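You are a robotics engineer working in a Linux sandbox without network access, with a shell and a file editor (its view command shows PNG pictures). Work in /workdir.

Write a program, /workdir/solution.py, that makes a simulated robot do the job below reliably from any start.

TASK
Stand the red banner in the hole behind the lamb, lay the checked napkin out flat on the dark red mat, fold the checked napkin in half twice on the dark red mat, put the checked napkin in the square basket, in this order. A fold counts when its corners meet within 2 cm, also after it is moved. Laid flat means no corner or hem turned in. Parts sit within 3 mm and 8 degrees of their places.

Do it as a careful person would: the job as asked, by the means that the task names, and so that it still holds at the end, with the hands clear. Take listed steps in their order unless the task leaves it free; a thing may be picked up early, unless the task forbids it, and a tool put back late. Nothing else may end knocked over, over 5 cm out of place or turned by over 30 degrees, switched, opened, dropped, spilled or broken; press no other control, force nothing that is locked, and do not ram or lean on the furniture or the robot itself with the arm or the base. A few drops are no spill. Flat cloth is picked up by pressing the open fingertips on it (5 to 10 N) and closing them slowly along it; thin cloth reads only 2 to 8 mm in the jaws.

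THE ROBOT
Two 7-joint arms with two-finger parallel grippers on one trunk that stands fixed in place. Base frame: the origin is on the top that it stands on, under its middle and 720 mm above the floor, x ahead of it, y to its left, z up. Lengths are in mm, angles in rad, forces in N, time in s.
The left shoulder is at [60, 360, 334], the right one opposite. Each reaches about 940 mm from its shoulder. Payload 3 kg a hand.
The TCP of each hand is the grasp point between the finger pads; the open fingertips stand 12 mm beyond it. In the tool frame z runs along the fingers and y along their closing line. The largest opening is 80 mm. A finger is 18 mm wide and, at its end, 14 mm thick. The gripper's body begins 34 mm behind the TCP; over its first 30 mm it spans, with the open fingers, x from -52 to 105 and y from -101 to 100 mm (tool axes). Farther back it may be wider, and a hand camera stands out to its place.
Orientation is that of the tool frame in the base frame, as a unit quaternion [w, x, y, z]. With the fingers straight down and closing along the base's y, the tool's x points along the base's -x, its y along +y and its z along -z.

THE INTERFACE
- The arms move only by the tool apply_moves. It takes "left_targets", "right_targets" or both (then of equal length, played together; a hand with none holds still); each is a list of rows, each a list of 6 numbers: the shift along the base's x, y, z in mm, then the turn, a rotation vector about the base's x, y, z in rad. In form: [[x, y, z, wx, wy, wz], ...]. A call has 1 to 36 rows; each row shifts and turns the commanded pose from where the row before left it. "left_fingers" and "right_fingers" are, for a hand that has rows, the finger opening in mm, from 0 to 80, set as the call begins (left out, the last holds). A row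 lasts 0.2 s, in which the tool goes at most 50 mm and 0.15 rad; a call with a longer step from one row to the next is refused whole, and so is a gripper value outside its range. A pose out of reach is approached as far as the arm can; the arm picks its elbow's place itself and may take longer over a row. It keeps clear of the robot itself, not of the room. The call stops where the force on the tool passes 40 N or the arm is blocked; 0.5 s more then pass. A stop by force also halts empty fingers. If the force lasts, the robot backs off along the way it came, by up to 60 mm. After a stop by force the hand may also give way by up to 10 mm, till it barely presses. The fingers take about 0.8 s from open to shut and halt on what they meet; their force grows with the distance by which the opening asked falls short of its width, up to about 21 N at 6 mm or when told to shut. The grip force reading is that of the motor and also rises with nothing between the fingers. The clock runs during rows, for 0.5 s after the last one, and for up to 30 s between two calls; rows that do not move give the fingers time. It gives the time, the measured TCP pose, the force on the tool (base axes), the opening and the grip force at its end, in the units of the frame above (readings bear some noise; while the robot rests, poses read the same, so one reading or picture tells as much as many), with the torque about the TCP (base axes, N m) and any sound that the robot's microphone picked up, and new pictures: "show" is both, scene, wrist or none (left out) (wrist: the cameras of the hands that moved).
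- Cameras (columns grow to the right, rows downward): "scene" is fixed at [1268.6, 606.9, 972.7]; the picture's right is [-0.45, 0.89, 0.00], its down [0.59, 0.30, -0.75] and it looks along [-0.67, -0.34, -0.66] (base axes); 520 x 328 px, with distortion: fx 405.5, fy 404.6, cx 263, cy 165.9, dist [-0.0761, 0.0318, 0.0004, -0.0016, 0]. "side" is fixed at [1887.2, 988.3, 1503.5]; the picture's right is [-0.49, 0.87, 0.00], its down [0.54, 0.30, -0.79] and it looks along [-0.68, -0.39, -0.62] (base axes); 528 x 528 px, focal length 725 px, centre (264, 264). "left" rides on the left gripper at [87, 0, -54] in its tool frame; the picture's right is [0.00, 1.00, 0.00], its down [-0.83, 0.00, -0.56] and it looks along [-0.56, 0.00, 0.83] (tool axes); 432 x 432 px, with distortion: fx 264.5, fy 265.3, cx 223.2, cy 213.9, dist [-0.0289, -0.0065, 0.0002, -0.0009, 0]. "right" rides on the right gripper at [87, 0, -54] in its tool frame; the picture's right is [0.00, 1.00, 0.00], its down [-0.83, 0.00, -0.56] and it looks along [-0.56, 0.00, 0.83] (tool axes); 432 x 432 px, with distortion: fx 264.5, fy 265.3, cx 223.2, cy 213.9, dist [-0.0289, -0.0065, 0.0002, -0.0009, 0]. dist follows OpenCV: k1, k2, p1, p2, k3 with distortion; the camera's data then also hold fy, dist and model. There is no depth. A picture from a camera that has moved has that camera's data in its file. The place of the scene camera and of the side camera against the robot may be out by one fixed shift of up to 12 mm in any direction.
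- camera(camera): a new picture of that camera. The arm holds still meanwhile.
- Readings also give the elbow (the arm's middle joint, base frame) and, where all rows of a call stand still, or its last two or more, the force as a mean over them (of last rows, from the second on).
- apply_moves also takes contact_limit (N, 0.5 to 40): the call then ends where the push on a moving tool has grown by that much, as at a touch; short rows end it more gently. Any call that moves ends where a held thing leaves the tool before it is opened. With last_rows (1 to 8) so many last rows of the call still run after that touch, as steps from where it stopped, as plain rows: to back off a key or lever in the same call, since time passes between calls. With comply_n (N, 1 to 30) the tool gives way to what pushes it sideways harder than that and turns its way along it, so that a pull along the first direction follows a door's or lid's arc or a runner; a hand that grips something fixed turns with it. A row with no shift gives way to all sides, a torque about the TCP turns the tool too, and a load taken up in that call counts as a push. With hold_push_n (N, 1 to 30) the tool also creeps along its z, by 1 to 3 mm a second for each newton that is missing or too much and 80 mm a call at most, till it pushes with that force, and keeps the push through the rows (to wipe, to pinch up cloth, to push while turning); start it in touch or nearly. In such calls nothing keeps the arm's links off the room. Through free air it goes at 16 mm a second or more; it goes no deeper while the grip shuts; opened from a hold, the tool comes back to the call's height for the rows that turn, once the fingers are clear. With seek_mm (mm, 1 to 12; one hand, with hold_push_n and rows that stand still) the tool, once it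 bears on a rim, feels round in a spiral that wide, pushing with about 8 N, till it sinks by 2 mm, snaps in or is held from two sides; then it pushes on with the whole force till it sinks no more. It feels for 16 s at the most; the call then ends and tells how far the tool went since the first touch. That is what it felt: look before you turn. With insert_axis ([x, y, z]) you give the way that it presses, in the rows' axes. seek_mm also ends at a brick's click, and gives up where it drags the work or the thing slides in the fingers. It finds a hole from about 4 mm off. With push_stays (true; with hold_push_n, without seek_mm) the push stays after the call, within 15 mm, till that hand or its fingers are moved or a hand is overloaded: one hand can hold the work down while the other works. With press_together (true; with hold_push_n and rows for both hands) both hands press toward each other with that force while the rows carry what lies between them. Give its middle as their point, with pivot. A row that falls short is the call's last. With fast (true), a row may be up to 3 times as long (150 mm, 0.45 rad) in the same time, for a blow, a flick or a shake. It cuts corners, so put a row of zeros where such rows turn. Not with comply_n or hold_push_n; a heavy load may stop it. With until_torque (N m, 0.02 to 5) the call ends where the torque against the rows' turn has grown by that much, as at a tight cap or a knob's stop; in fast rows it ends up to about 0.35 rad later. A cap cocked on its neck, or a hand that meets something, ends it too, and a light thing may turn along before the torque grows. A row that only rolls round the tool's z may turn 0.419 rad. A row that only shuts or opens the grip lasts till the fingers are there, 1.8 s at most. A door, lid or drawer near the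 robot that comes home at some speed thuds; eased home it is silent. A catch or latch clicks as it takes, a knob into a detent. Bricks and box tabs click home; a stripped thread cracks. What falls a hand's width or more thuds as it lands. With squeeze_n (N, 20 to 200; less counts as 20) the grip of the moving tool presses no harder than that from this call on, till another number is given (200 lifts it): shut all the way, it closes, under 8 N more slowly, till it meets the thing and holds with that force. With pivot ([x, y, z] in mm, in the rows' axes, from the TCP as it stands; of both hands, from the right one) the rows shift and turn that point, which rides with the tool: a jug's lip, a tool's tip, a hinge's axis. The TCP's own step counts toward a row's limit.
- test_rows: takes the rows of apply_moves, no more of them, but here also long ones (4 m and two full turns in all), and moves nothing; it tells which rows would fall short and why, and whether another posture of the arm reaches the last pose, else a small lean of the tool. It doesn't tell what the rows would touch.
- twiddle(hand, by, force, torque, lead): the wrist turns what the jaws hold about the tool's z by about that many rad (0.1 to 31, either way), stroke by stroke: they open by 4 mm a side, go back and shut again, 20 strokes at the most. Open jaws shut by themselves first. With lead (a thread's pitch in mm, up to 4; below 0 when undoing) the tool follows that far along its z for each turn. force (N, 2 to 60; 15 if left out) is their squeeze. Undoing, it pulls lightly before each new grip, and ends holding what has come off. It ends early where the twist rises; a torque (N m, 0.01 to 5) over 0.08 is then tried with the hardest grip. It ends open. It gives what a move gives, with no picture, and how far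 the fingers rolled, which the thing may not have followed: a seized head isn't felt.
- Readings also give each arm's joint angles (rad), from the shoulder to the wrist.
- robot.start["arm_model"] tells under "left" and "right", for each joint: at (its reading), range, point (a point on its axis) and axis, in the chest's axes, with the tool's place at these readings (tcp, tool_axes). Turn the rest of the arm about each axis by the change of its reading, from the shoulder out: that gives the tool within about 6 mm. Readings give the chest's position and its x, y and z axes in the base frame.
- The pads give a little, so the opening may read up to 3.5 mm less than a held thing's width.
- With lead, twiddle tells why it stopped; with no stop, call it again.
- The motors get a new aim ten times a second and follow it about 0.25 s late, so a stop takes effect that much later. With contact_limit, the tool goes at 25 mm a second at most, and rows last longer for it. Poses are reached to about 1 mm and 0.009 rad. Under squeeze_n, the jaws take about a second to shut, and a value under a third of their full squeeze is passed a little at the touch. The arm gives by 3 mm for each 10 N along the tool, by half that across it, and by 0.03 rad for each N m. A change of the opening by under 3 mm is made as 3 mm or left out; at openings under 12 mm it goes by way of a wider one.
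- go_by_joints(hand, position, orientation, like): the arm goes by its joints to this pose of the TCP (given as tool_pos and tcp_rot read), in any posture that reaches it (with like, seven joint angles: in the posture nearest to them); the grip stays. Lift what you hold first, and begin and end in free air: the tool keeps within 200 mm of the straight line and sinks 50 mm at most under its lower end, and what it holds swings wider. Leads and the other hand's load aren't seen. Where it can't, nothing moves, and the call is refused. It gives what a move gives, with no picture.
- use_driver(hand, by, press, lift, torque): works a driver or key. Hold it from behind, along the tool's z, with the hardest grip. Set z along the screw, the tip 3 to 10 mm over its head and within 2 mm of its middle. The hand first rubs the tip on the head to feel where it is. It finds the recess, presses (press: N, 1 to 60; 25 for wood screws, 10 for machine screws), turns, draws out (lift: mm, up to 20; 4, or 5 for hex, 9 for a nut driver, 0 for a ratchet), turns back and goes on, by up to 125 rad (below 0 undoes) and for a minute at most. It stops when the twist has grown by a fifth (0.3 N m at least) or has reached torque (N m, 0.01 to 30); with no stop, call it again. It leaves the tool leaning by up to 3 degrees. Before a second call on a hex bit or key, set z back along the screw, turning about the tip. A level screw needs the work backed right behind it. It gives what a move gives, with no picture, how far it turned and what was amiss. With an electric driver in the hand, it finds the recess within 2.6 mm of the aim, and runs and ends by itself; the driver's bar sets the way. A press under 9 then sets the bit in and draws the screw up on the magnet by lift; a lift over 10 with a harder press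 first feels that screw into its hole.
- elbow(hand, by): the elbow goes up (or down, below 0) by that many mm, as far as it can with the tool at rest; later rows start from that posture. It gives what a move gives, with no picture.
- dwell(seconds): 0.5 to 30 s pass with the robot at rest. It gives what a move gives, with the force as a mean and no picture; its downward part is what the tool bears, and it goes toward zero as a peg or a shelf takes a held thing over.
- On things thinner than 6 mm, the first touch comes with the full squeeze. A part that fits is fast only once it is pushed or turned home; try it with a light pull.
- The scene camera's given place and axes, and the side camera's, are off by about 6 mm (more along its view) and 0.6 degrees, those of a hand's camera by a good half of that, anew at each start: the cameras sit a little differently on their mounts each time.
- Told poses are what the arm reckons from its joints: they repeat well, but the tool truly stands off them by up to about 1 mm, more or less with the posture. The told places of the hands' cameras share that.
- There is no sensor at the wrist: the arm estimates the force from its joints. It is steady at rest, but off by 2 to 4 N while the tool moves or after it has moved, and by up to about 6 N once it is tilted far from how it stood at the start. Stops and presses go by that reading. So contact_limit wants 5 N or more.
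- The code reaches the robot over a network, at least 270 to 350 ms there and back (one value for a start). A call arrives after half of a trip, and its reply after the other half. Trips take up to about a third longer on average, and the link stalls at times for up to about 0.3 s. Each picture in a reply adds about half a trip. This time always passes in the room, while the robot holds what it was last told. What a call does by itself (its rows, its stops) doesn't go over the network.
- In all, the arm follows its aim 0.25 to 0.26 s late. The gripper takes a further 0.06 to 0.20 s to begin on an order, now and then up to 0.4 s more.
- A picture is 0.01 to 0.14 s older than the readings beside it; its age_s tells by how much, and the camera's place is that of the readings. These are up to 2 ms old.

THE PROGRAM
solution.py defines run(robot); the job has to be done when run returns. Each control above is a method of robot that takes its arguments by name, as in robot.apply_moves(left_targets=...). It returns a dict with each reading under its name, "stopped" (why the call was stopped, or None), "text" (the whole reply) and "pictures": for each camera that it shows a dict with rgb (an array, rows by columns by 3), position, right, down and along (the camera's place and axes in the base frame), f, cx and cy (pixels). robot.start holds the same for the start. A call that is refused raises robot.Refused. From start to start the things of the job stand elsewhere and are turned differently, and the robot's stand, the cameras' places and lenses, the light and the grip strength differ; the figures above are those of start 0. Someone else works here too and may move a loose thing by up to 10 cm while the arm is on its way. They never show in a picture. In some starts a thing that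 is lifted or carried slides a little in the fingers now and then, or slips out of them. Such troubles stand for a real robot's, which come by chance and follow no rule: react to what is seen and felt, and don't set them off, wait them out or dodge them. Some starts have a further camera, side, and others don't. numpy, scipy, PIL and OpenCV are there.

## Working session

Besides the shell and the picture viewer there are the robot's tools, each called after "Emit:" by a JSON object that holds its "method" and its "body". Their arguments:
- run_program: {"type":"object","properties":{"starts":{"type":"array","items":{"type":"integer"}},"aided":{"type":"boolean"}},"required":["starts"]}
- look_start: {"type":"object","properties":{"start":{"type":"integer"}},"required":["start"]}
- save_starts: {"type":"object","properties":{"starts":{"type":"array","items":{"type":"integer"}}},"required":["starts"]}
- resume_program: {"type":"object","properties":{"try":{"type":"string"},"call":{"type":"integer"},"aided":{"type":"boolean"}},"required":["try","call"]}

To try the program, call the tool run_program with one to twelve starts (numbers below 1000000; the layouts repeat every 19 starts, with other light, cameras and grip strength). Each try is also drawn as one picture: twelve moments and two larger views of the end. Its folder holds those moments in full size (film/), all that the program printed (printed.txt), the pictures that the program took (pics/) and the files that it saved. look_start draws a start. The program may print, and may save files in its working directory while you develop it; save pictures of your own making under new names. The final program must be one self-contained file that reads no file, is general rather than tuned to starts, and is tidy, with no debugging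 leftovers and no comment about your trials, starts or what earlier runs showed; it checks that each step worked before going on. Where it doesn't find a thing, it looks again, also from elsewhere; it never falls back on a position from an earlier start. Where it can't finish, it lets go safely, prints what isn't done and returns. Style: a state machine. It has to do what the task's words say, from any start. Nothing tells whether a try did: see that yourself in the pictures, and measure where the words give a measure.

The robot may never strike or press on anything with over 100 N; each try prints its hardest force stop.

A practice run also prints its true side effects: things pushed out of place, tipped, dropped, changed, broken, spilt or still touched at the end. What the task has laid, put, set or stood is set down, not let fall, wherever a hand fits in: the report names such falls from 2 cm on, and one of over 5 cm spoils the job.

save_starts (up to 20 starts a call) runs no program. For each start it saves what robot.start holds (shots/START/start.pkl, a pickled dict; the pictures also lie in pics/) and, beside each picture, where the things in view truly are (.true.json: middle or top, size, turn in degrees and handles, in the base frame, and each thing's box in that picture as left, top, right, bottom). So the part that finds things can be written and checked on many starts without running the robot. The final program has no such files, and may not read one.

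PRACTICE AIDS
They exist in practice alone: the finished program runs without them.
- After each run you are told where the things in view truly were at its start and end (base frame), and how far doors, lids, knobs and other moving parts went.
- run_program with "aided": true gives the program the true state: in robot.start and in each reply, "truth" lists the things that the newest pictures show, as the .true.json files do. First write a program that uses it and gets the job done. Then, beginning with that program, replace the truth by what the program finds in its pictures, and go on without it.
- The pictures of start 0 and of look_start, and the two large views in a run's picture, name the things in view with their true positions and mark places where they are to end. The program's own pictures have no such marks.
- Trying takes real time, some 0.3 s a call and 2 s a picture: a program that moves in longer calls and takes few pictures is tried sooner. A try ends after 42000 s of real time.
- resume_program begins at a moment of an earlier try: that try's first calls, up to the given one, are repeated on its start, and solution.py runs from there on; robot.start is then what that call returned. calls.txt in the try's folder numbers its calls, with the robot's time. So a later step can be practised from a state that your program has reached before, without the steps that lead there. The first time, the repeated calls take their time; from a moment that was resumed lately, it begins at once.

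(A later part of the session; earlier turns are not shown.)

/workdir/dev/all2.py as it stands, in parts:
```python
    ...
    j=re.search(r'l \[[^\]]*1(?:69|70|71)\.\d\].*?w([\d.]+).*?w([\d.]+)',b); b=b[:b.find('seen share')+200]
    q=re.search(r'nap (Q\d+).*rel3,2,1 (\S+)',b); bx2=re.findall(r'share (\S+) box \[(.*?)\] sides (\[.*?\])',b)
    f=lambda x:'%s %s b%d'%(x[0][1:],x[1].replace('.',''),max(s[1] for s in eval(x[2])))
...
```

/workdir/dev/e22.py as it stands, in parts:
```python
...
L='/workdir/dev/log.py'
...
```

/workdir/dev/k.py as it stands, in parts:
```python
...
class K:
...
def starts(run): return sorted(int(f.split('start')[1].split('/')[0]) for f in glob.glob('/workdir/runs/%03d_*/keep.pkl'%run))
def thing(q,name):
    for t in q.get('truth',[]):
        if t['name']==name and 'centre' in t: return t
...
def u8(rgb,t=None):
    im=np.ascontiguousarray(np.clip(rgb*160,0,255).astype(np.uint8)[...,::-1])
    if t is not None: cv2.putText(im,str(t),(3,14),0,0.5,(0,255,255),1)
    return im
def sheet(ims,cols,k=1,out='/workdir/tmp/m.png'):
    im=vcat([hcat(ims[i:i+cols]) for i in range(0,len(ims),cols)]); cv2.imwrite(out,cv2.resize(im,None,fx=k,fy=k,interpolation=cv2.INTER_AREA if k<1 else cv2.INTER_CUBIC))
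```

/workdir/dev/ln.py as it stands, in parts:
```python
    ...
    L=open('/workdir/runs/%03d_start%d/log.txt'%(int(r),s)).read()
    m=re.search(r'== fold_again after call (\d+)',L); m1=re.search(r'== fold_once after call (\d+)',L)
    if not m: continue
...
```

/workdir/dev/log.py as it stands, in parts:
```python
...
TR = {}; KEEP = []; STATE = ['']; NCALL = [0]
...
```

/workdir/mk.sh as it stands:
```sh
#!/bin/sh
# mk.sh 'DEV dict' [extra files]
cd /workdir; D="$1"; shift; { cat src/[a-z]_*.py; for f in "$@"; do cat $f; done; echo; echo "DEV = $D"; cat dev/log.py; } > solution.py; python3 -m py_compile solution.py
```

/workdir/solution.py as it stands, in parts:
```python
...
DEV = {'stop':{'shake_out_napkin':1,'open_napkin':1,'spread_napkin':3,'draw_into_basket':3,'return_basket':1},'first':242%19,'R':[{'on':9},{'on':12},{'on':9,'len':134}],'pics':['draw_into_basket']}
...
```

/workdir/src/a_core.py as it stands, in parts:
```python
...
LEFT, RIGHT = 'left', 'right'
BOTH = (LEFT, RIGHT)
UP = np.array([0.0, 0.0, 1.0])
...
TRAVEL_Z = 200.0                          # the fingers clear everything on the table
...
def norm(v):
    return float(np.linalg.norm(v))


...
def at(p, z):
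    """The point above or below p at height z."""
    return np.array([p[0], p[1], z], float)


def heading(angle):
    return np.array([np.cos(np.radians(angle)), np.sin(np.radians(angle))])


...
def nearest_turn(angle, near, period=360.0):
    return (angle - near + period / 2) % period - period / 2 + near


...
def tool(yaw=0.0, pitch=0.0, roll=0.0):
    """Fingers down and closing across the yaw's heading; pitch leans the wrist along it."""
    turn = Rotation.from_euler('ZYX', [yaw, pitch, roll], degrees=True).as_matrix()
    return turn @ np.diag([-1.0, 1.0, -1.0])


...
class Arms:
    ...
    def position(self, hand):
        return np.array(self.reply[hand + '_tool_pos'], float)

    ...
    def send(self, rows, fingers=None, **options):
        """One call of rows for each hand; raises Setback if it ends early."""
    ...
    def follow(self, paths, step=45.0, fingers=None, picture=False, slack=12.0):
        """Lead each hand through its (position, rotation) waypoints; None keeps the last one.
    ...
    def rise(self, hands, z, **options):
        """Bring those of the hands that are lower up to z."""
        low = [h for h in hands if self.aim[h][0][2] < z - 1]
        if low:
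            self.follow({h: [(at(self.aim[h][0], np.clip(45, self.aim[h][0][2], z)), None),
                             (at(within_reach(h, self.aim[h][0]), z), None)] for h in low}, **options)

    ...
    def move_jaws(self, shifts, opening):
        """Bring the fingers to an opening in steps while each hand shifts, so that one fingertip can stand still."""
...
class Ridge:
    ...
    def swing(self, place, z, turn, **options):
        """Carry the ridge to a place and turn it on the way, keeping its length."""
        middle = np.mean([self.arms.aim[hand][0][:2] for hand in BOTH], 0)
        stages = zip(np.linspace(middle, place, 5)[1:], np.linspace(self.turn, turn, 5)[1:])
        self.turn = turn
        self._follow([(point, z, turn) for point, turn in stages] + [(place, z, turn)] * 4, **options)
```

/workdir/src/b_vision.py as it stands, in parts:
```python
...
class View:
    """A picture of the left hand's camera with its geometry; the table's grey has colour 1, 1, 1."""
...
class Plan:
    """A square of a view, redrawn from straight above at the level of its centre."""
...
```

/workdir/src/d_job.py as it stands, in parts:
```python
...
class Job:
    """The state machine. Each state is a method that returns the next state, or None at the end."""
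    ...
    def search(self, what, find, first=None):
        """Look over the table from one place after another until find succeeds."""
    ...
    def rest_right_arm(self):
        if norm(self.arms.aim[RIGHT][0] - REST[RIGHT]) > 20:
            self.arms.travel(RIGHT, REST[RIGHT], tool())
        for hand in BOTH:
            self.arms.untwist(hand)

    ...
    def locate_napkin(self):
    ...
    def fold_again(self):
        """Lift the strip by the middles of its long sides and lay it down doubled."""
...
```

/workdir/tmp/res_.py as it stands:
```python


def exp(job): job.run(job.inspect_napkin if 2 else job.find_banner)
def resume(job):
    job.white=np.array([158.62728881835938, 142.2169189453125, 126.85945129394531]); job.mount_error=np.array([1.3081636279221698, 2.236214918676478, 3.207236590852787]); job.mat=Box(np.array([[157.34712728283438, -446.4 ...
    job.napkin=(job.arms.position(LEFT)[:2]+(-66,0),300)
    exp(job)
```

```bash
cd /workdir; for i in $(seq 1 45); do echo "x$i: $(grep -hE '^#|"""|^def ' dev/x$i.py | head -4 | tr '\n' ' ' | cut -c1-170)"; done; cat dev/res.py; cat dev/x43.py; cat dev/ed.py; ls tmp | head -50
```

```text
x1: def tow(path, head, trail=60, step=15): def exp(job): 
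x2: def exp(job): 
x3: def ogrip(nap, index, span, inset): def spread(job, facing=0, w=60, lap=12, pics=True): def exp(job): 
x4: def exp(job): 
x5: def exp(job): 
x6: def exp(job): 
x7: def exp(job): 
x8: def exp(job): 
x9: def exp(job): 
x10: def exp(job): 
x11: def exp(job): 
x12: def exp(job): 
x13: def exp(job): 
x14: def exp(job): 
x15: def exp(job): 
x16: def rel(yaw): def exp(job): 
x17: def exp(job): 
x18: def rel(yaw): def exp(job): 
x19: def CC(): return np.array(TR['checked napkin']['own_corners']) def exp(job): 
x20: def exp(job): 
x21: def exp(job): 
x22: def exp(job): 
x23: def exp(job): 
x24: def exp(job): 
x25: def tow_to_basket(self): 
x26: def tow_to_basket(self): 
x27: def jaws(arms, d, opening, size): def tow_to_basket(self): 
x28: def exp(self): 
x29: def exp(self): 
x30: def inspect_napkin(self): 
x31: def exp(job): 
x32: def exp(job): 
x33: def pat(self,*a): raise Stop 
x34: def exp(self): 
x35: def exp(self): 
x36: def exp(self): 
x37: def exp(self): 
x38: def peek(self, point, yaw, dist=170, pitch=-22): def exp(self): 
x39: def exp(self): 
x40: def exp(self): 
x41: def peek2(self): def exp(self): 
x42: def exp(self): 
x43: def peek(self, tag): def lay(self, ridge, start, facing, drop=150.0): def exp(self): 
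x44: def lay(self, ridge, start, facing, drop=150.0): 
x45: def peek1(self, tag): def lay(self, ridge, start, facing, turn, drop=150.0): def exp(self): 
# res.py RUN START steps_done 'DEV extras' [files]: builds a solution that resumes with exp(job) (default: run from inspect_napkin)
import sys,pickle,subprocess,numpy as np
run,start,done=map(int,sys.argv[1:4]); w,e,mat,_=pickle.load(open('/workdir/runs/%03d_start%d/keep.pkl'%(run,start),'rb'))
open('/workdir/tmp/res_.py','w').write(f'''

def exp(job): job.run(job.inspect_napkin if {done} else job.find_banner)
def resume(job):
    job.white=np.array({w.tolist()}); job.mount_error=np.array({e.tolist()}); job.mat=Box(np.array({mat.tolist()})); job.steps_done={done}; job.hole=np.array({pickle.load(open('/workdir/runs/%03d_start%d/state.pkl'%(run,start),'rb'))['hole'].tolist()})
    job.napkin=(job.arms.position(LEFT)[:2]+(-66,0),300)
    exp(job)
''')
subprocess.run(['/workdir/mk.sh',"{'resume':resume,%s}"%sys.argv[4],'tmp/res_.py']+sys.argv[5:])

def peek(self, tag):
    arms = self.arms; o = arms.reply
    arms.send({LEFT: [np.zeros(6)]}, show='scene')
    C = np.array(TR['checked napkin']['own_corners']); a = bearing(arms.position(LEFT) - arms.position(RIGHT)) - 90
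    M = np.array([at(heading(a), 0), at(heading(a + 90), 0), UP]); m = (arms.position(LEFT) + arms.position(RIGHT)) / 2
    print(tag, 'c0 (%d,%d,%d)' % tuple(M @ (C[0] - m)), ''.join('(%d,%d,%d)' % tuple(np.round(M @ (C[i] - C[0]))) for i in (3, 2, 1)), 'w%.1f,%.1f' % tuple(map(arms.opening, BOTH)))
def lay(self, ridge, start, facing, drop=150.0):
    self.arms.rise(BOTH, drop + 20, step=18); peek(self, 'up')
    ridge.swing(start, drop + 20, nearest_turn(facing + 90, -45, 180), step=20); peek(self, 'swung')
    descent = drop * np.array([(0.07, 1.03), (0.47, 0.88), (0.8, 0.67), (1.1, 0.39)])
    for w in [*descent, (drop + 65, 24), (235, 80), (270, 80), (290, 24)][1:]:
        ridge.lead(start, facing, [w], step=14); peek(self, '%d,%d' % tuple(w))
    self.arms.move_jaws({h: at(10 * heading(facing), 0) for h in BOTH}, 28)
    self.arms.rise(BOTH, TRAVEL_Z, step=25); peek(self, 'free')
def exp(self):
    Job.lay_doubled = lay
    self.rest_right_arm(); self.napkin = self.locate_napkin(); self.fold_again()
A,B,C,D=('/workdir/src/'+n for n in ('a_core.py','b_vision.py','c_cloth.py','d_job.py'))
def sub(f,a,b):
    s=open(f).read(); assert s.count(a)==1,(f,a,s.count(a)); open(f,'w').write(s.replace(a,b))
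def span(f,a,z,b):
    s=open(f).read(); i=s.index(a); j=s.index(z,i+1); open(f,'w').write(s[:i]+b+s[j:])
a.png
b.png
c.py
j.py
m.png
m1.png
m2.png
m_96.png
m_97.png
m_98.png
r010_start2.png
r011_start2.png
r012_start2.png
r013_start2.png
r014_start2.png
r015_start2.png
r016_start2.png
r017_start2.png
r021_start2.png
r022_start2.png
res_.py
src_070
src_087
src_095
src_106
src_114
src_130
src_136
```

```bash
cd /workdir; for i in 4 5 6 7 8 9 10; do echo "--- x$i"; cut -c1-200 dev/x$i.py | head -22; done; cat dev/iv.py dev/wr.py dev/k.py
```

```text
--- x4

def exp(job):
    arms=job.arms
    for w in (34,40,46,54,64):
        job.inspect_napkin(); STATE[0]='x'
        sides = job.napkin.side(180), job.napkin.side(0)
        grips = [side.grip(side.length / 2, w + 14, 12) for side in sides]
        job.press({h: (p, tool(nearest_turn(bearing(d) - 90, o, 180))) for h, o, (p, d) in zip(BOTH, (0,180), grips)}, MAT_TOP + CLOTH, w, 2.5)
        job.pinch(BOTH); arms.follow({h:[(None,None)] for h in BOTH},picture=True)
        for o in range(14,w+12,12): arms.follow({h:[(None,None)]*2 for h in BOTH},fingers=o)
        arms.rise(BOTH,200)
--- x5

def exp(job):
    self=job; arms=job.arms; job.inspect_napkin(); STATE[0]='x'
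    self.basket=Box(np.array([[251,303],[471,303],[471,523],[251,523.]]))
    place, along = self.napkin.side(0).middle_grip(12)
    inward = left_of(along); DEV['pics']=['x']
    self.pinch({LEFT: (place, tool(bearing(along) - 180))}, 48, level=7, depth=0.5, shift=at(24 * inward, 0))
    arms.rise([LEFT], 26, step=4)
    start = arms.aim[LEFT][0][:2]
    def beside(ahead, aside=0): return self.basket.centre + (ahead, aside - 10) @ self.basket.axes
    lane = [start, start + (40, 5), (LANE_X - 20, start[1] + 50), (LANE_X, start[1] + 120),
            (LANE_X, beside(290, -90)[1]), (LANE_X - 10, beside(290, -25)[1]), beside(250), beside(200)]
    W=[(at(p, 26), tool(course - 90)) for p, course in towing(lane, bearing(-inward))]
    for part in (W[:3],W[3:-10],W[-10:]): arms.follow({LEFT: part}, step=16)
    for ahead,z,roll in ((144, 88, 0), (90, 88, 0), (50, 75, 0), (15, 58, 5), (-15, 45, 10), (-45, 34, 14)):
        arms.follow({LEFT: [(at(beside(ahead), z), tool(self.basket.yaw + 90, 0, roll))]}, step=10)
    arms.set_fingers([LEFT], 24)
--- x6

def exp(job):
    self=job; arms=job.arms; job.inspect_napkin(); STATE[0]='x'
    ridge = self.pinch_ridge([self.napkin.side(facing).middle_grip(12) for facing in (0, 180)], 43)
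    DEV['pics']=['x']
    start=self.work_place()+(0,100); facing=-90
    ridge.square_up()
    self.arms.rise(BOTH, 170, step=18)
    ridge.lead(start, facing, [(0, 170)] * 2, step=20)
    ridge.lead(start, facing, [(0, 170)] * 5, step=20)
    ridge.lead(start, facing, [(0, 170)] * 20, step=20)
    ridge.length+=3
    ridge.lead(start, facing, [(0, 170)] * 10, step=20)
    ridge.lead(start, facing, [(0, 215),(0,170)] * 4, step=49)
    ridge.lead(start, facing, [(20, 170),(-20,170)] * 3+[(0,170)]*8, step=45)
    ridge.lead(start, facing, [(5, 150), (22, 132)], step=12)
    ridge.lead(start, facing, [(140, 33)], step=12)
    ridge.lead(start, facing, [(170, 26)], step=12)
    ridge.lead(start, facing, [(180, 20.5)], step=3)
    self.arms.set_fingers(BOTH, 40)
    ridge.lead(start, facing, [(205, 20.5)], step=6)
    ridge.lead(start, facing, [(220, 20.5)], step=6)
--- x7

def exp(job):
    self=job; arms=job.arms; arms.rise(BOTH,200); job.napkin=(np.array([470,-60]),370); job.inspect_napkin(); STATE[0]='x'
    grips = [self.napkin.side(90).middle_grip(10), self.napkin.side(270).middle_grip(13)]
    DEV['pics']=['x']
    ridge = self.pinch_ridge(grips, 46, pitch=-16)
    start=self.work_place()-(90,0); facing=0
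    ridge.square_up()
    self.arms.rise(BOTH, 100, step=18)
    self.arms.rise(BOTH, 170, step=18)
    ridge.lead(start, facing, [(0, 170)] * 5, step=20)
    ridge.lead(start, facing, [(5, 150), (22, 132)], step=12)
    ridge.lead(start, facing, [(140, 33)], step=12)
    ridge.lead(start, facing, [(165, 26),(175, 23)], step=[12,3])
    self.arms.set_fingers(BOTH, 40)
    ridge.lead(start, facing, [(220, 23)], step=6)
    ridge.lead(start, facing, [(220, 200)], step=25)
    job.napkin=(np.array([480,-40]),220); job.inspect_napkin()
--- x8

def exp(job):
    self=job; arms=job.arms; job.inspect_napkin(); STATE[0]='x'; M=DEV['m']
    self.basket=Box(np.array([[251,303],[471,303],[471,523],[251,523.]])); B=self.basket.centre
    if M in 'AB':
        a=-45 if M=='A' else 45
        N=self.napkin; tip=N.outline[N.corner_toward(heading(a)).index]; out=heading(a); place=tip-(42-26)*out
        self.pinch({LEFT:(place,tool(a-90))},52,level=7,depth=0.5,shift=at(-26*out,0))
        DEV['pics']=['x']; p=arms.aim[LEFT][0][:2]
        arms.rise([LEFT],30,step=4)
        arms.follow({LEFT:[(at(p-20*out,70),None),(at(p-150*out,200),None),(at(p-150*out,260),None)]},step=15)
        arms.follow({LEFT:[((450,100,380),None),(at(B-60*out,380),None),(at(B-60*out,260),None),(None,None),(None,None)]},step=25)
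        for u,z in ((-62,222),(-70,200),(0,105),(55,45),(70,27)): arms.follow({LEFT:[(at(B+u*out,z),None)]},step=10)
        arms.set_fingers([LEFT],30)
        arms.follow({LEFT:[(at(B+85*out,30),None),(at(B+85*out,90),None)]},step=10)
    else:
        side=self.napkin.side(0); place, along = side.middle_grip(12); place=place+DEV['off']*along
        inward = left_of(along)
        self.pinch({LEFT: (place, tool(bearing(along) - 180))}, 48, level=7, depth=0.5, shift=at(24 * inward, 0))
        DEV['pics']=['x']
        arms.rise([LEFT], 26, step=4)
        start = arms.aim[LEFT][0][:2]; o=DEV['off']
--- x9

def exp(job):
    arms=job.arms; STATE[0]='x'
    P={h:(arms.position(h)[:2].copy(),arms.rotation(h)) for h in BOTH}
    yaw={h:bearing(P[h][1][:,1])-90 for h in BOTH}; LOG(yaw)
    def trial(tag,hands=[RIGHT],dyaw=0,step=0.8,depth=2.5,pitch=0,roll=0,off=(0,0),w=47,**o):
        R={h:tool(yaw[h]+dyaw,pitch,roll) for h in hands}
        touch=MAT_TOP+CLOTH+0.3-min(R[hands[0]][2]@(x,0,12) for x in (-9,9))
        with suppress(Setback): arms.follow({h:[(at(P[h][0]+off,40),R[h]),(at(P[h][0]+off,touch+8),R[h]),(at(P[h][0]+off,touch+3),None)] for h in hands},step=[30,16,2.5],fingers=w)
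        n=int(np.ceil((3+depth)/step))
        LOG('--',tag)
        try: arms.send({h:[[0,0,-(3+depth)/n,0,0,0]]*n+[[0]*6]*8 for h in hands},**o); r='ok'
        except Setback as e: r=str(e)[11:18]+str(e)[str(e).find('limit'):][:15]
        print(tag,r,*["%.1f/%.0f"%(arms.position(h)[2],arms.force(h)[2]) for h in hands])
        arms.forget_aims(hands); arms.rise(hands,40)
    for T in DEV['T']: trial(" ".join(k[0]+str(v) for k,v in T.items()),**(DEV.get("B",{})|T))
--- x10

def exp(job):
    arms=job.arms; STATE[0]='x'
    def trial(h,p,yaw,o={}):
        o=dict(o); step=o.pop('step',0.8); depth=o.pop('depth',2.5); pitch=o.pop('pitch',0); w=o.pop('w',47)
        R=tool(yaw,pitch)
        touch=MAT_TOP+CLOTH+0.3-min(R[2]@(x,0,12) for x in (-9,9))
        if h==RIGHT and arms.aim[LEFT][0][1]<250: arms.travel(LEFT,np.array([560,300,300.]),tool())
        if h==LEFT: job.rest_right_arm()
        if arms.aim[h][0][2]>100: arms.travel(h,at(p,100),R)
        with suppress(Setback): arms.follow({h:[(at(p,40),R),(None,None),(at(p,touch+8),R),(at(p,touch+3),None)]},step=[30,1,16,2.5],fingers=w)
        n=int(np.ceil((3+depth)/step))
        try: arms.send({h:[[0,0,-(3+depth)/n,0,0,0]]*n+[[0]*6]*6},**o); r='ok'; arms.aim[h]=(arms.aim[h][0]-(3+depth)*UP,R)
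        except Setback as e: r=str(e)[11:18]+str(e)[str(e).find('limit'):][:15]
        print(h[0],p,'r%d'%norm(p-SHOULDER[h]),yaw,pitch,r,"%.1f/%.0f"%(arms.position(h)[2],arms.force(h)[2]),*['%.2f'%q for q in arms.reply[h+'_joint angles'][4:6]])
        with suppress(Setback): arms.rise([h],40)
    for T in DEV['T']: trial(*T)
# iv.py RUN[:starts] [scale]: plan views of every inspection that differs from the one before
from k import *
a=sys.argv[1].split(':'); run=int(a[0]); rows=[]; S=int((sys.argv+[0,0])[2] or 170)
for s in (map(int,a[1].split(',')) if len(a)>1 else starts(run)):
    k=K(run,s); ims=[]; L=open('/workdir/runs/%03d_start%d/log.txt'%(run,s)).read().split('\n')
    acts=[(int(l.split()[-1]),l.split()[1]) for l in L if l.startswith('==') and 'inspect' not in l and 'check_b' not in l]; shots={}
    for n,st,q in k.keep:
        if st in ('inspect_napkin','check_basket'): shots[([(0,'')]+[x for x in acts if x[0]<n])[-1]]=(n,q)
    for (c,name),(n,q) in shots.items():
        v=View(q,k.white,k.err); t=thing(q,'checked napkin'); N=find_napkin(v,[k.mat],5.3); c=N.box.centre if N else v.origin
        half=230 if N is None or N.box.size.max()>220 else 130
        P=Plan(v,at(c,5),half,1); im=u8(P.rgb)
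        im=cv2.resize(np.ascontiguousarray(im.transpose(1,0,2)),(S,S),interpolation=cv2.INTER_AREA)
        if t:
            for i,p in enumerate(t['own_corners']): cv2.circle(im,tuple(((np.array(p[:2])-P.low)*S/2/half)[::-1].astype(int).tolist()),2,(0,255,0),-1)
        cv2.putText(im,'%d %s %d'%(s,name[:6],n),(3,12),0,0.4,(0,255,255),1); ims.append(im)
    ims=eval('ims[%s]'%(sys.argv+[':']*3)[3]) if len(sys.argv)>3 else ims
    for i in range(0,len(ims),10): rows.append(hcat(ims[i:i+10]))
PER=int(sys.argv[4]) if len(sys.argv)>4 else 1
cv2.imwrite('/workdir/tmp/m.png',vcat([hcat(rows[i:i+PER]) for i in range(0,len(rows),PER)]))
# wr.py RUN,RUN[:start] cam slice size: one camera's pictures, upright and cropped
from k import *
S=int(sys.argv[4]); rows=[]
for a in sys.argv[1].split(','):
  a=a.split(':')
  for d in sorted(glob.glob('/workdir/runs/%03d_start%s'%(int(a[0]),a[1] if len(a)>1 else '*'))):
    fs=[f for f in sorted(glob.glob(d+'/pics/*_%s.png'%sys.argv[2])) if '/000_' not in f]; fs=eval('np.array(fs)[%s]'%sys.argv[3])
    ims=[cv2.resize(cv2.imread(f)[170:370,90:350],(S,S*20//26),interpolation=cv2.INTER_AREA)[::-1,::-1].copy() for f in fs]
    for im,f in zip(ims,fs): cv2.putText(im,a[0]+' '+d[-3:]+' '+f.split('/')[-1][:3],(3,12),0,0.4,(0,255,255),1)
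    if ims: rows.append(hcat(ims))
PER=max(1,1330//rows[0].shape[1]); cv2.imwrite('/workdir/tmp/m.png',vcat([hcat(rows[i:i+PER]) for i in range(0,len(rows),PER)]))
import pickle,glob,sys
import os
if os.path.exists("/workdir/tmp/m.png") and "keep" not in os.environ: os.remove("/workdir/tmp/m.png")
for f in sorted(glob.glob('/workdir/src/[a-z]_*.py')): exec(open(f).read())
np.set_printoptions(precision=1,suppress=True,linewidth=200)
class K:
    def __init__(s,run,start):
        s.white,s.err,mat,s.keep=pickle.load(open('/workdir/runs/%03d_start%d/keep.pkl'%(run,start),'rb')); s.mat=None if mat is None else Box(mat)
    def reps(s,state): return [q for n,st,q in s.keep if st==state and 'left' in q['pictures']]
    def views(s,state): return [View(q,s.white,s.err) for q in s.reps(state)]
    def call(s,c): return [View(q,s.white,s.err) for n,st,q in s.keep if n==c][0]
def starts(run): return sorted(int(f.split('start')[1].split('/')[0]) for f in glob.glob('/workdir/runs/%03d_*/keep.pkl'%run))
def thing(q,name):
    for t in q.get('truth',[]):
        if t['name']==name and 'centre' in t: return t
def hcat(ims):
    H=max(i.shape[0] for i in ims); return np.hstack([cv2.copyMakeBorder(i,0,H-i.shape[0],0,4,0) for i in ims])
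def vcat(ims):
    W=max(i.shape[1] for i in ims); return np.vstack([cv2.copyMakeBorder(i,0,4,0,W-i.shape[1],0) for i in ims])
def u8(rgb,t=None):
    im=np.ascontiguousarray(np.clip(rgb*160,0,255).astype(np.uint8)[...,::-1])
    if t is not None: cv2.putText(im,str(t),(3,14),0,0.5,(0,255,255),1)
    return im
def sheet(ims,cols,k=1,out='/workdir/tmp/m.png'):
    im=vcat([hcat(ims[i:i+cols]) for i in range(0,len(ims),cols)]); cv2.imwrite(out,cv2.resize(im,None,fx=k,fy=k,interpolation=cv2.INTER_AREA if k<1 else cv2.INTER_CUBIC))
```

```bash
cd /workdir; sed -n 1,140p src/b_vision.py; sed -n '/== fold_again/,/== inspect/p' runs/137_start245/log.txt | cut -c1-200
```

```text
# ---------------------------------------------------------------- pictures

class View:
    """A picture of the left hand's camera with its geometry; the table's grey has colour 1, 1, 1."""

    def __init__(self, reply, white, mount_error):
        picture = reply['pictures'][LEFT]
        w, x, y, z = reply['left_tcp_rot']
        self.tool_rotation = Rotation.from_quat([x, y, z, w]).as_matrix()
        self.tool_position = np.array(reply['left_tool_pos'], float)
        self.origin = np.array(picture['position'], float) + self.tool_rotation @ mount_error
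        self.axes = np.array([picture['right'], picture['down'], picture['along']], float)
        self.focal = picture['f']
        self.lens = np.array([[self.focal, 0, picture['cx']],
                              [0, picture.get('fy') or self.focal, picture['cy']], [0, 0, 1.0]])
        dist = picture.get('dist')
        self.dist = np.zeros(5) if dist is None else np.array(dist, float)
        self.rgb = cv2.GaussianBlur((np.asarray(picture['rgb']) / white).astype(np.float32), (0, 0), 0.6)
        self.clear = self._past_fingers(reply['left_gripper_width'])

    def _past_fingers(self, opening):
        """The pixels that the hand itself does not hide."""
        clear = np.ones(self.rgb.shape[:2], np.uint8)
        half = opening / 2 - 4
        tips = np.array([[11.0, -half, 13.0], [11.0, half, 13.0]]) @ self.tool_rotation.T
        (left, row), (right, _) = self.pixel(self.tool_position + tips).astype(int)
        clear[row:, :left] = clear[row:, right:] = clear[row + 115:] = 0
        return clear

    def pixel(self, points):
        local = (np.asarray(points, float) - self.origin) @ self.axes.T
        depth = np.maximum(local[..., 2], 1e-3)
        x, y = np.clip(local[..., 0] / depth, -3, 3), np.clip(local[..., 1] / depth, -3, 3)
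        k1, k2, p1, p2, k3 = self.dist
        r2 = np.minimum(x * x + y * y, 2.0)
        gain = 1 + r2 * (k1 + r2 * (k2 + r2 * k3))
        bent = np.stack([x * gain + 2 * p1 * x * y + p2 * (r2 + 2 * x * x),
                         y * gain + 2 * p2 * x * y + p1 * (r2 + 2 * y * y)], -1)
        return bent * np.diag(self.lens)[:2] + self.lens[:2, 2]

    def ray(self, pixels):
        pixels = np.asarray(pixels, float)
        flat = cv2.undistortPoints(pixels.reshape(-1, 1, 2), self.lens, self.dist).reshape(-1, 2)
        rays = np.c_[flat, np.ones(len(flat))] @ self.axes
        return (rays / np.linalg.norm(rays, axis=1, keepdims=True)).reshape(pixels.shape[:-1] + (3,))

    def on_level(self, pixels, z):
        rays = self.ray(pixels)
        return self.origin + rays * (z - self.origin[2]) / np.minimum(rays[..., 2:], -1e-3)

    def scale(self, point):
        """Pixels per mm at a point."""
        return self.focal / max((point - self.origin) @ self.axes[2], 1.0)

    def sample(self, grid):
        """The colours at a grid of points, and which of the points are in clear view."""
        u, v = np.moveaxis(self.pixel(grid).astype(np.float32), -1, 0)
        return (cv2.remap(self.rgb, u, v, cv2.INTER_LINEAR),
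                cv2.remap(self.clear, u, v, cv2.INTER_NEAREST) > 0)


class Plan:
    """A square of a view, redrawn from straight above at the level of its centre."""

    def __init__(self, view, centre, half, cell=1.0):
        self.low, self.cell = np.asarray(centre[:2], float) - half, cell
        ticks = np.arange(0, 2 * half, cell)
        x, y = np.meshgrid(ticks + self.low[0], ticks + self.low[1])
        self.rgb, self.seen = view.sample(np.dstack([x, y, np.full_like(x, centre[2])]))

    def disc(self, diameter):
        size = int(diameter / self.cell) | 1
        return cv2.getStructuringElement(cv2.MORPH_ELLIPSE, (size, size))

    def closed(self, mask, diameter):
        return cv2.morphologyEx(mask.astype(np.uint8), cv2.MORPH_CLOSE, self.disc(diameter)) > 0

    def opened(self, mask, diameter):
        return cv2.morphologyEx(mask.astype(np.uint8), cv2.MORPH_OPEN, self.disc(diameter)) > 0

    def within(self, polygon):
        mask = np.zeros(self.seen.shape, np.uint8)
        return cv2.fillPoly(mask, [np.round((polygon - self.low) / self.cell).astype(np.int32)], 1) > 0

    def outlines(self, mask):
        """The outlines of a mask's patches in the base frame, anticlockwise, the largest first."""
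        found = cv2.findContours(mask.astype(np.uint8), cv2.RETR_EXTERNAL, cv2.CHAIN_APPROX_NONE)[0]
        found = sorted(found, key=cv2.contourArea, reverse=True)
        return [c[::-1, 0] * self.cell + self.low for c in found]


class Box:
    """The smallest rectangle round an outline; size[0] runs along yaw, which lies near the base's x."""

    def __init__(self, outline):
        self.yaw = nearest_turn(cv2.minAreaRect(outline.astype(np.float32))[2], 0, 90)
        self.axes = np.array([heading(self.yaw), heading(self.yaw + 90)])
        local = outline @ self.axes.T
        self.size = local.max(0) - local.min(0)
        self.centre = (local.max(0) + local.min(0)) / 2 @ self.axes

    def facing(self, about):
        """The outward bearing of the side that faces most nearly that way."""
        return nearest_turn(self.yaw, about, 90)

    def corners(self, margin=0.0):
        signs = np.array([[-1, -1], [1, -1], [1, 1], [-1, 1]])
        return self.centre + signs * (self.size / 2 + margin) @ self.axes

    def nearest(self, point, margin):
        half = self.size / 2 + margin
        return self.centre + np.clip((point - self.centre) @ self.axes.T, -half, half) @ self.axes

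    def holds(self, points, margin=0.0):
        return bool((np.abs((points - self.centre) @ self.axes.T) <= self.size / 2 + margin).all())


def area(outline):
    return cv2.contourArea(outline.astype(np.float32))


def channels(rgb):
    return np.moveaxis(rgb, -1, 0)


def is_red(rgb):
    r, g, b = channels(rgb)
    return (g < 0.55 * r) & (b < 0.6 * r) & (r > 0.12)


def is_green(rgb):
    r, g, b = channels(rgb)
    return (g > 1.25 * r) & (g > 1.5 * b) & (g > r + 0.06)


def is_yellow(rgb, dimmest=0.5):
    r, g, b = channels(rgb)
    return (g > 0.52 * r) & (g < r) & (b < 0.36 * g) & (r > dimmest)
== fold_again after call 70
  #71 t224 l [472.3, 6.9, 199.0] F[1, -1, -2] w46.0 j0.5 
  #72 t228 r [481.5, -115.6, 198.4] F[-1, 0, 1] w46.0 j0.3 
  #73 t230 l [472.2, 7.1, 49.8] F[1, 0, -3] w46.0 j0.5 | r [481.4, -115.8, 48.9] F[-1, -1, 0] w46.0 j0.4 
  #74 t233 l [472.8, 7.2, 19.5] F[0, 0, 4] w45.8 j0.5 | r [482.3, -117.0, 20.4] F[-2, -1, 7] w46.0 j0.4 
  #75 t240 l [472.7, 7.0, 19.5] F[0, 0, 4] w1.8 j0.5 | r [482.0, -116.1, 21.0] F[-2, 0, 8] w6.5 j0.4 
  #76 t242 l [472.6, 7.4, 33.8] F[1, 0, -4] w1.8 j0.5 | r [482.0, -116.5, 33.7] F[-1, 0, -2] w1.3 j0.4 
  #77 t244 l [472.2, 7.7, 169.8] F[2, -1, -3] w1.8 j0.6 | r [481.6, -116.8, 169.7] F[-1, 1, 0] w1.3 j0.3 
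  #78 t249 l [285.2, -195.5, 170.1] F[0, -2, -1] w1.8 j-0.3 | r [374.5, -285.0, 170.3] F[0, 2, -2] w1.3 j0.1 
  #79 t255 l [444.8, -35.7, 21.6] F[0, -2, 0] w1.8 j-0.2 | r [534.6, -125.8, 23.7] F[-2, 0, 6] w1.3 j0.2 
  #80 t256 l [447.8, -32.1, 21.3] F[0, -2, -2] w14.8 j-0.2 | r [537.6, -121.6, 21.9] F[0, 1, 3] w15.1 j0.2 
  #81 t257 l [451.3, -28.8, 21.6] F[1, -2, -3] w27.8 j-0.2 | r [541.0, -118.2, 22.2] F[1, 0, 1] w28.1 j0.2 
  #82 t260 l [451.0, -28.4, 199.5] F[0, -1, -4] w27.8 j0.4 | r [540.8, -118.8, 200.4] F[0, 2, -1] w28.1 j0.2 
== inspect_napkin after call 82
```

```bash
cd /workdir/dev; cat > sg.py <<'E'
# sg.py RUN:starts ... : the strip's middle with the fold-2 grips
from k import *
import re
ims=[]
for a in sys.argv[1:]:
  a=a.split(':'); run=int(a[0])
  for s in (map(int,a[1].split(',')) if len(a)>1 else starts(run)):
    k=K(run,s); L=open('/workdir/runs/%03d_start%d/log.txt'%(run,s)).read()
    m=re.search(r'== fold_again after call (\d+)',L); c=int(m[1]); b=L[m.end():]
    g=re.search(r'l \[([^\]]*, (?:19|20|21)\.\d)\].*r \[([^\]]*)\]',b); G=np.array([eval(g[1]),eval(g[2])])[:,:2]
    q=[q for n,st,q in k.keep if n<=c][-1]; v=View(q,k.white,k.err)
    P=Plan(v,at(G.mean(0),6.6),175,0.5); im=u8(P.rgb*0.9)
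    for p in G:
        for d in (-23,0,23): cv2.circle(im,tuple(((p+(d,0)-P.low)*2).astype(int).tolist()),2,(0,0,255),-1)
    C=np.array(thing(q,'checked napkin')['own_corners'])[:,:2]
    for p in C: cv2.circle(im,tuple(((p-P.low)*2).astype(int).tolist()),2,(0,255,0),-1)
    im=im[170:530].copy(); cv2.putText(im,'%d %s'%(s,re.search(r'nap (Q\d+)',b)[1]),(3,14),0,0.5,(0,255,255),1); ims.append(im)
sheet(ims,2)
E
python3 sg.py 137:242,243,245,249
```

```text
(no output)
```

View /workdir/tmp/m.png

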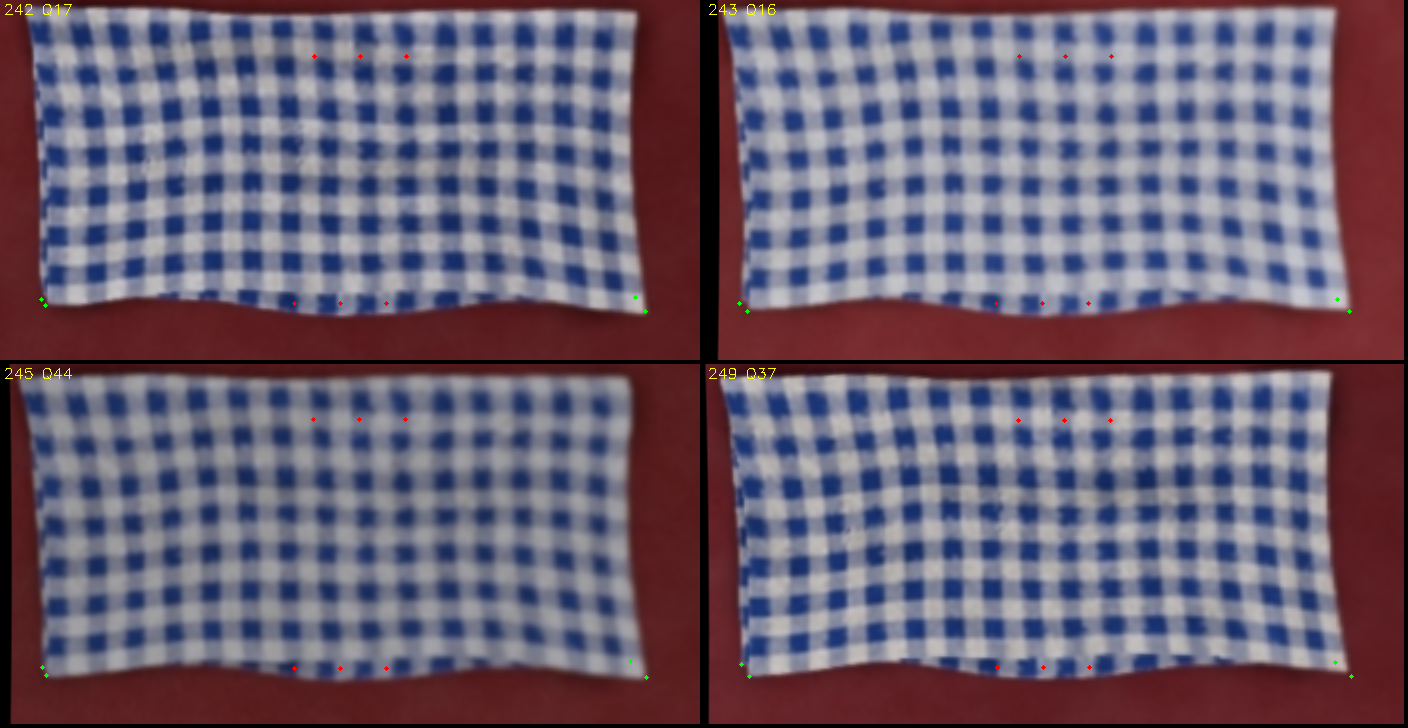

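```bash
cd /workdir/dev; cat > qg.py <<'E'
# qg.py STATE size RUN:starts ... : the packet as first seen after a state, runway upward
from k import *
import re
ims=[]; S=int(sys.argv[2])
for a in sys.argv[3:]:
  a=a.split(':'); run=int(a[0])
  for s in (map(int,a[1].split(',')) if len(a)>1 else starts(run)):
    k=K(run,s); L=open('/workdir/runs/%03d_start%d/log.txt'%(run,s)).read()
    m=re.search(r'== %s\w* after call (\d+)'%sys.argv[1],L)
    if not m: continue
    c=int(m[1])
    for n,st,q in k.keep:
        if n<=c or 'left' not in q['pictures'] or not st.startswith('inspect'): continue
        v=View(q,k.white,k.err)
        if v.origin[2]<400: break
    t=thing(q,'checked napkin'); C=np.array(t['own_corners']); 
    P=Plan(v,at(t['centre'],8),140,0.5); im=u8(P.rgb*0.9)
    for p,col in zip(C,((0,255,0),(0,0,255),(0,255,255),(255,255,0))): cv2.circle(im,tuple(((p[:2]-P.low)*2).astype(int).tolist()),3,col,-1)
    im=cv2.warpAffine(im[::-1].copy(),cv2.getRotationMatrix2D((280,280),45,1),(560,560))[70:490,70:490]
    im=cv2.resize(im,(S,S),interpolation=cv2.INTER_AREA)
    cv2.putText(im,'%d:%d Q%d'%(run,s,max(norm(p-r) for p in C for r in C)),(3,14),0,0.5,(0,255,255),1); ims.append(im)
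sheet(ims,1400//(S+4))
E
python3 qg.py fold_again 340 137:242,243,245,249 130:222,227,226,223
```

```text
(no output)
```

View /workdir/tmp/m.png

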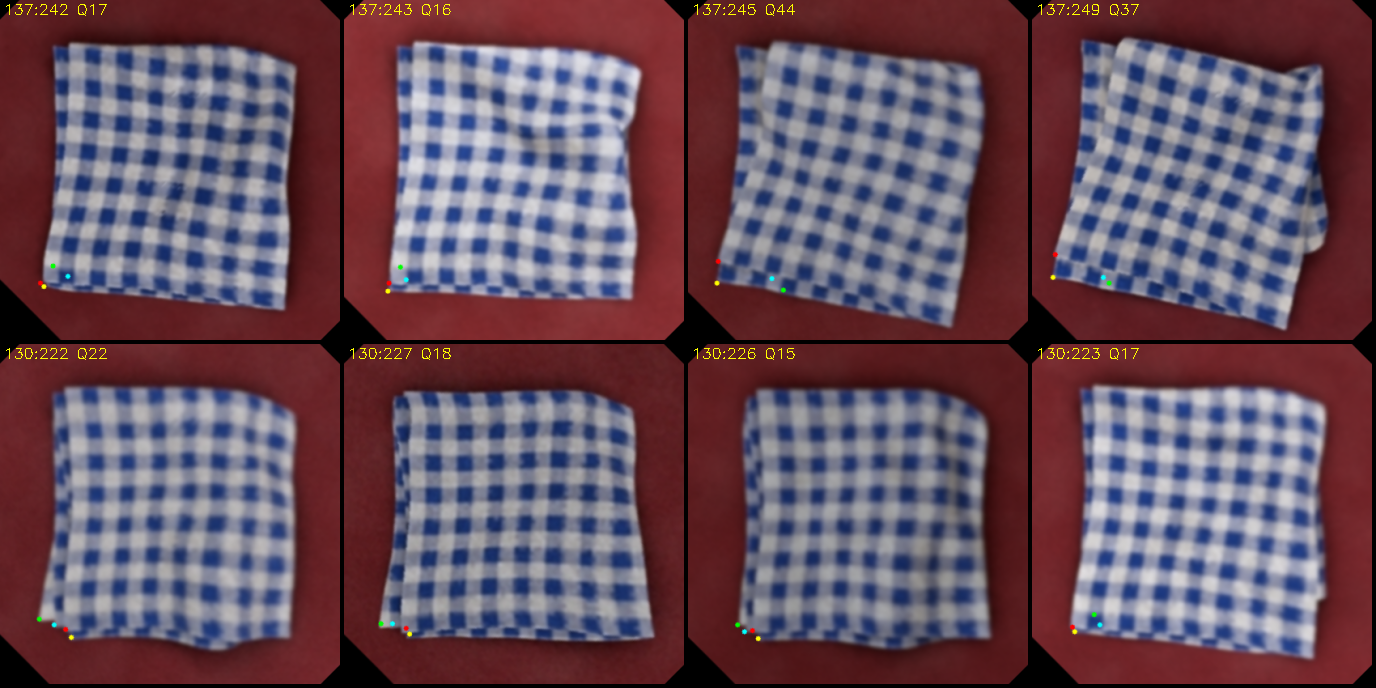

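```bash
cd /workdir; cat > dev/x46.py <<'E'

def peek(self, tag):
    arms = self.arms; o = arms.reply
    arms.send({LEFT: [np.zeros(6)]}, show='scene')
    C = np.array(TR['checked napkin']['own_corners']); a = 45
    M = np.array([at(heading(a), 0), at(heading(a + 90), 0), UP]); m = (arms.position(LEFT) + arms.position(RIGHT)) / 2
    print(tag, 'c0(%d,%d)' % tuple((M @ (C[0] - m))[:2]), ''.join('(%d,%d)' % tuple(np.round(M @ (C[i] - C[0]))[:2]) for i in (3, 2, 1)))
def lead(ridge, start, facing, W, step=14):
    P = {h: [] for h in BOTH}
    for w in W:
        ahead, z, aside, turn, tilt = (list(w) + [0, 0, 0])[:5]
        mid = start + ahead * heading(facing) + aside * heading(facing + 90)
        for h, back, s in zip(BOTH, (0, 180), (1, -1)):
            half = ridge.length / 2 + 1; half = np.sqrt(half ** 2 - tilt ** 2 / 4)
            P[h].append((at(mid - half * heading(ridge.turn + turn + back), z + s * tilt / 2), tool(ridge.turn + turn + back, ridge.pitch)))
    ridge.arms.follow(P, step=step)
def lay(self, ridge, start, facing, drop=150.0):
    self.arms.rise(BOTH, drop + 20, step=18)
    ridge.swing(start, drop + 20, nearest_turn(facing + 90, -45, 180), step=20); peek(self, 'hang w%.1f,%.1f' % tuple(map(self.arms.opening, BOTH)))
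    for T in DEV['T']:
        for W in T:
            lead(ridge, start, facing, W); peek(self, str(W[-1]).replace(' ', ''))
        lead(ridge, start, facing, [(170, 70), (120, 130), (60, 175), (0, 175), (0, 185), (0, 170), (0, 170), (0, 170)], 20)
    lead(ridge, start, facing, D0 + [(195, 30), (215, 24)])
    self.arms.move_jaws({h: at(10 * heading(facing), 0) for h in BOTH}, 28)
    self.arms.rise(BOTH, TRAVEL_Z, step=25); peek(self, 'free')
D0 = [(10, 155), (70, 132), (120, 100), (165, 58)]
def exp(self):
    Job.lay_doubled = lay
    self.rest_right_arm(); self.napkin = self.locate_napkin(); self.fold_again()
E
python3 dev/res.py 130 227 3 "'ol':-2,'on':-3,'T':[[D0+[(195,30)],[(225,22)],[(225,22,15)],[(225,22,30)]],[D0+[(185,24)],[(185,24,20)]],[D0+[(195,30,10),(225,22,30)]],[D0+[(195,30,-10),(225,22,-30)]],[D0+[(195,30,0,5),(215,22,0,10)]],[D0+[(195,30,0,-5),(215,22,0,-10)]],[[w+(0,0,20) for w in D0]+[(195,30),(215,22)]],[[w+(0,0,-20) for w in D0]+[(195,30),(215,22)]]]" dev/x46.py
```

```text
(no output)
```

Emit:
{"method": "resume_program", "body": {"try": "130_start227", "call": 69, "aided": true}}

```text
start 227: the program ran to its end; ended at 363 s after 48 calls; force stops 0; side effects: none; picture: runs/138_start227/film.png
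truly, at the start (base frame, mm): plaster lamb middle [271.0, 226.0, 40.0], turned 153.0 degrees; easter banner middle [408.0, 218.0, 73.0], turned -81.0 degrees; checked napkin middle [599.0, 322.0, 11.0], its own corners [[504.0, 440.0, 1.0], [507.0, 224.0, 1.0], [690.0, 192.0, 1.0], [683.0, 427.0, 1.0]], 48% lying open; dark red mat top [406.0, -148.0, 4.0], turned -91.0 degrees; square basket top [361.0, 413.0, 5.0], turned -90.0 degrees; square basket middle [361.0, 413.0, 15.0], turned -90.0 degrees; white egg middle [546.0, 742.0, 71.0], turned 0.0 degrees; banner block middle [404.0, 245.0, 12.0], turned -81.0 degrees; dark red mat middle [406.0, -148.0, 2.0], turned -91.0 degrees; white egg middle [494.0, 794.0, 71.0], turned 0.0 degrees; dye bowl middle [290.0, 750.0, 80.0], turned 0.0 degrees; boiled egg tray middle [520.0, 820.0, 50.0], turned 90.0 degrees; white egg middle [546.0, 846.0, 71.0], turned 0.0 degrees
truly, at the end (base frame, mm): plaster lamb middle [270.0, 226.0, 40.0], turned 153.0 degrees; easter banner middle [334.0, 195.0, 71.0], turned -23.0 degrees; checked napkin middle [448.0, -131.0, 9.0], its own corners [[348.0, -129.0, 5.0], [350.0, -135.0, 9.0], [348.0, -138.0, 6.0], [347.0, -127.0, 5.0]], 27% lying open; dark red mat top [406.0, -148.0, 4.0], turned -91.0 degrees; square basket top [361.0, 413.0, 5.0], turned -90.0 degrees; dark red mat middle [406.0, -148.0, 2.0], turned -91.0 degrees; banner block middle [406.0, 243.0, 12.0], turned -83.0 degrees
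hang w2.4,1.8 c0(6,72) (0,-3)(-13,-21)(-19,-16)
(195,30) c0(-120,77) (-3,-8)(-13,-21)(-11,-18)
(225,22) c0(-116,81) (-10,-11)(-21,-24)(-18,-22)
(225,22,15) c0(-113,76) (-13,-9)(-24,-21)(-21,-19)
(225,22,30) c0(-108,76) (-18,-8)(-29,-21)(-25,-18)
(185,24) c0(-124,61) (-6,10)(-13,-3)(-7,1)
(185,24,20) c0(-114,63) (-16,4)(-21,-7)(-16,-3)
(225,22,30) c0(-121,53) (-11,13)(-16,4)(-10,8)
(225,22,-30) c0(-121,67) (-6,10)(-12,-5)(-6,-1)
(215,22,0,10) c0(-134,39) (-10,6)(-11,-5)(-6,-3)
(215,22,0,-10) c0(-116,76) (-6,10)(-10,6)(-4,6)
(215,22) c0(-130,71) (-1,-1)(-7,-13)(-1,-11)
(215,22) c0(-133,61) (0,6)(-5,-2)(-2,-4)
free c0(-141,65) (1,2)(-6,-6)(-3,-6)
fold t=363 real 477
```

```bash
cd /workdir; python3 dev/res.py 130 222 3 "'ol':-2,'on':-3,'T':[[[(0,185),(0,170),(0,170),(0,170)],D0+[(195,30),(215,24)]],[[(0,170)],D0+[(195,30),(215,24)]],[[(0,170)],D0+[(195,30),(215,24)],[(215,22,30)]],[[(0,170)],D0+[(195,30),(215,24)]]]" dev/x46.py
```

```text
(no output)
```

Emit:
{"method": "resume_program", "body": {"try": "130_start222", "call": 70, "aided": true}}

```text
start 222: the program ran to its end; ended at 323 s after 38 calls; force stops 0; side effects: none; picture: runs/139_start222/film.png
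truly, at the start (base frame, mm): plaster lamb middle [285.0, 226.0, 40.0], turned -171.0 degrees; easter banner middle [445.0, 206.0, 73.0], turned -69.0 degrees; checked napkin middle [599.0, 322.0, 11.0], its own corners [[504.0, 440.0, 1.0], [507.0, 224.0, 1.0], [690.0, 192.0, 1.0], [683.0, 427.0, 1.0]], 48% lying open; dark red mat top [447.0, -157.0, 4.0], turned -90.0 degrees; square basket top [361.0, 413.0, 5.0], turned -90.0 degrees; square basket middle [361.0, 413.0, 15.0], turned -90.0 degrees; dark red mat middle [447.0, -157.0, 2.0], turned -90.0 degrees; white egg middle [546.0, 742.0, 71.0], turned 0.0 degrees; banner block middle [435.0, 232.0, 12.0], turned -69.0 degrees; white egg middle [494.0, 794.0, 71.0], turned 0.0 degrees
truly, at the end (base frame, mm): plaster lamb middle [286.0, 226.0, 40.0], turned -171.0 degrees; easter banner middle [355.0, 222.0, 71.0], turned -24.0 degrees; checked napkin middle [447.0, -133.0, 8.0], its own corners [[344.0, -116.0, 5.0], [349.0, -132.0, 7.0], [347.0, -139.0, 7.0], [346.0, -132.0, 5.0]], 28% lying open; dark red mat top [447.0, -157.0, 4.0], turned -90.0 degrees; square basket top [361.0, 413.0, 5.0], turned -90.0 degrees; dark red mat middle [447.0, -157.0, 2.0], turned -90.0 degrees; banner block middle [436.0, 232.0, 12.0], turned -69.0 degrees
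hang w2.8,1.8 c0(8,71) (0,-1)(-15,-18)(-15,-13)
(0,170) c0(7,71) (-1,-1)(-14,-17)(-13,-13)
(215,24) c0(-120,75) (-11,-10)(-16,-20)(-12,-16)
(0,170) c0(-1,67) (-1,1)(-8,-12)(-7,-7)
(215,24) c0(-122,75) (-8,-11)(-14,-18)(-9,-15)
(0,170) c0(-2,66) (-1,2)(-8,-10)(-8,-5)
(215,24) c0(-122,76) (-8,-11)(-13,-18)(-8,-14)
(215,22,30) c0(-114,71) (-16,-10)(-21,-16)(-16,-12)
(0,170) c0(-2,61) (-2,9)(-9,-4)(-9,2)
(215,24) c0(-123,71) (-6,-1)(-13,-11)(-6,-6)
free c0(-131,77) (-10,-13)(-14,-18)(-8,-15)
fold t=323 real 319
```

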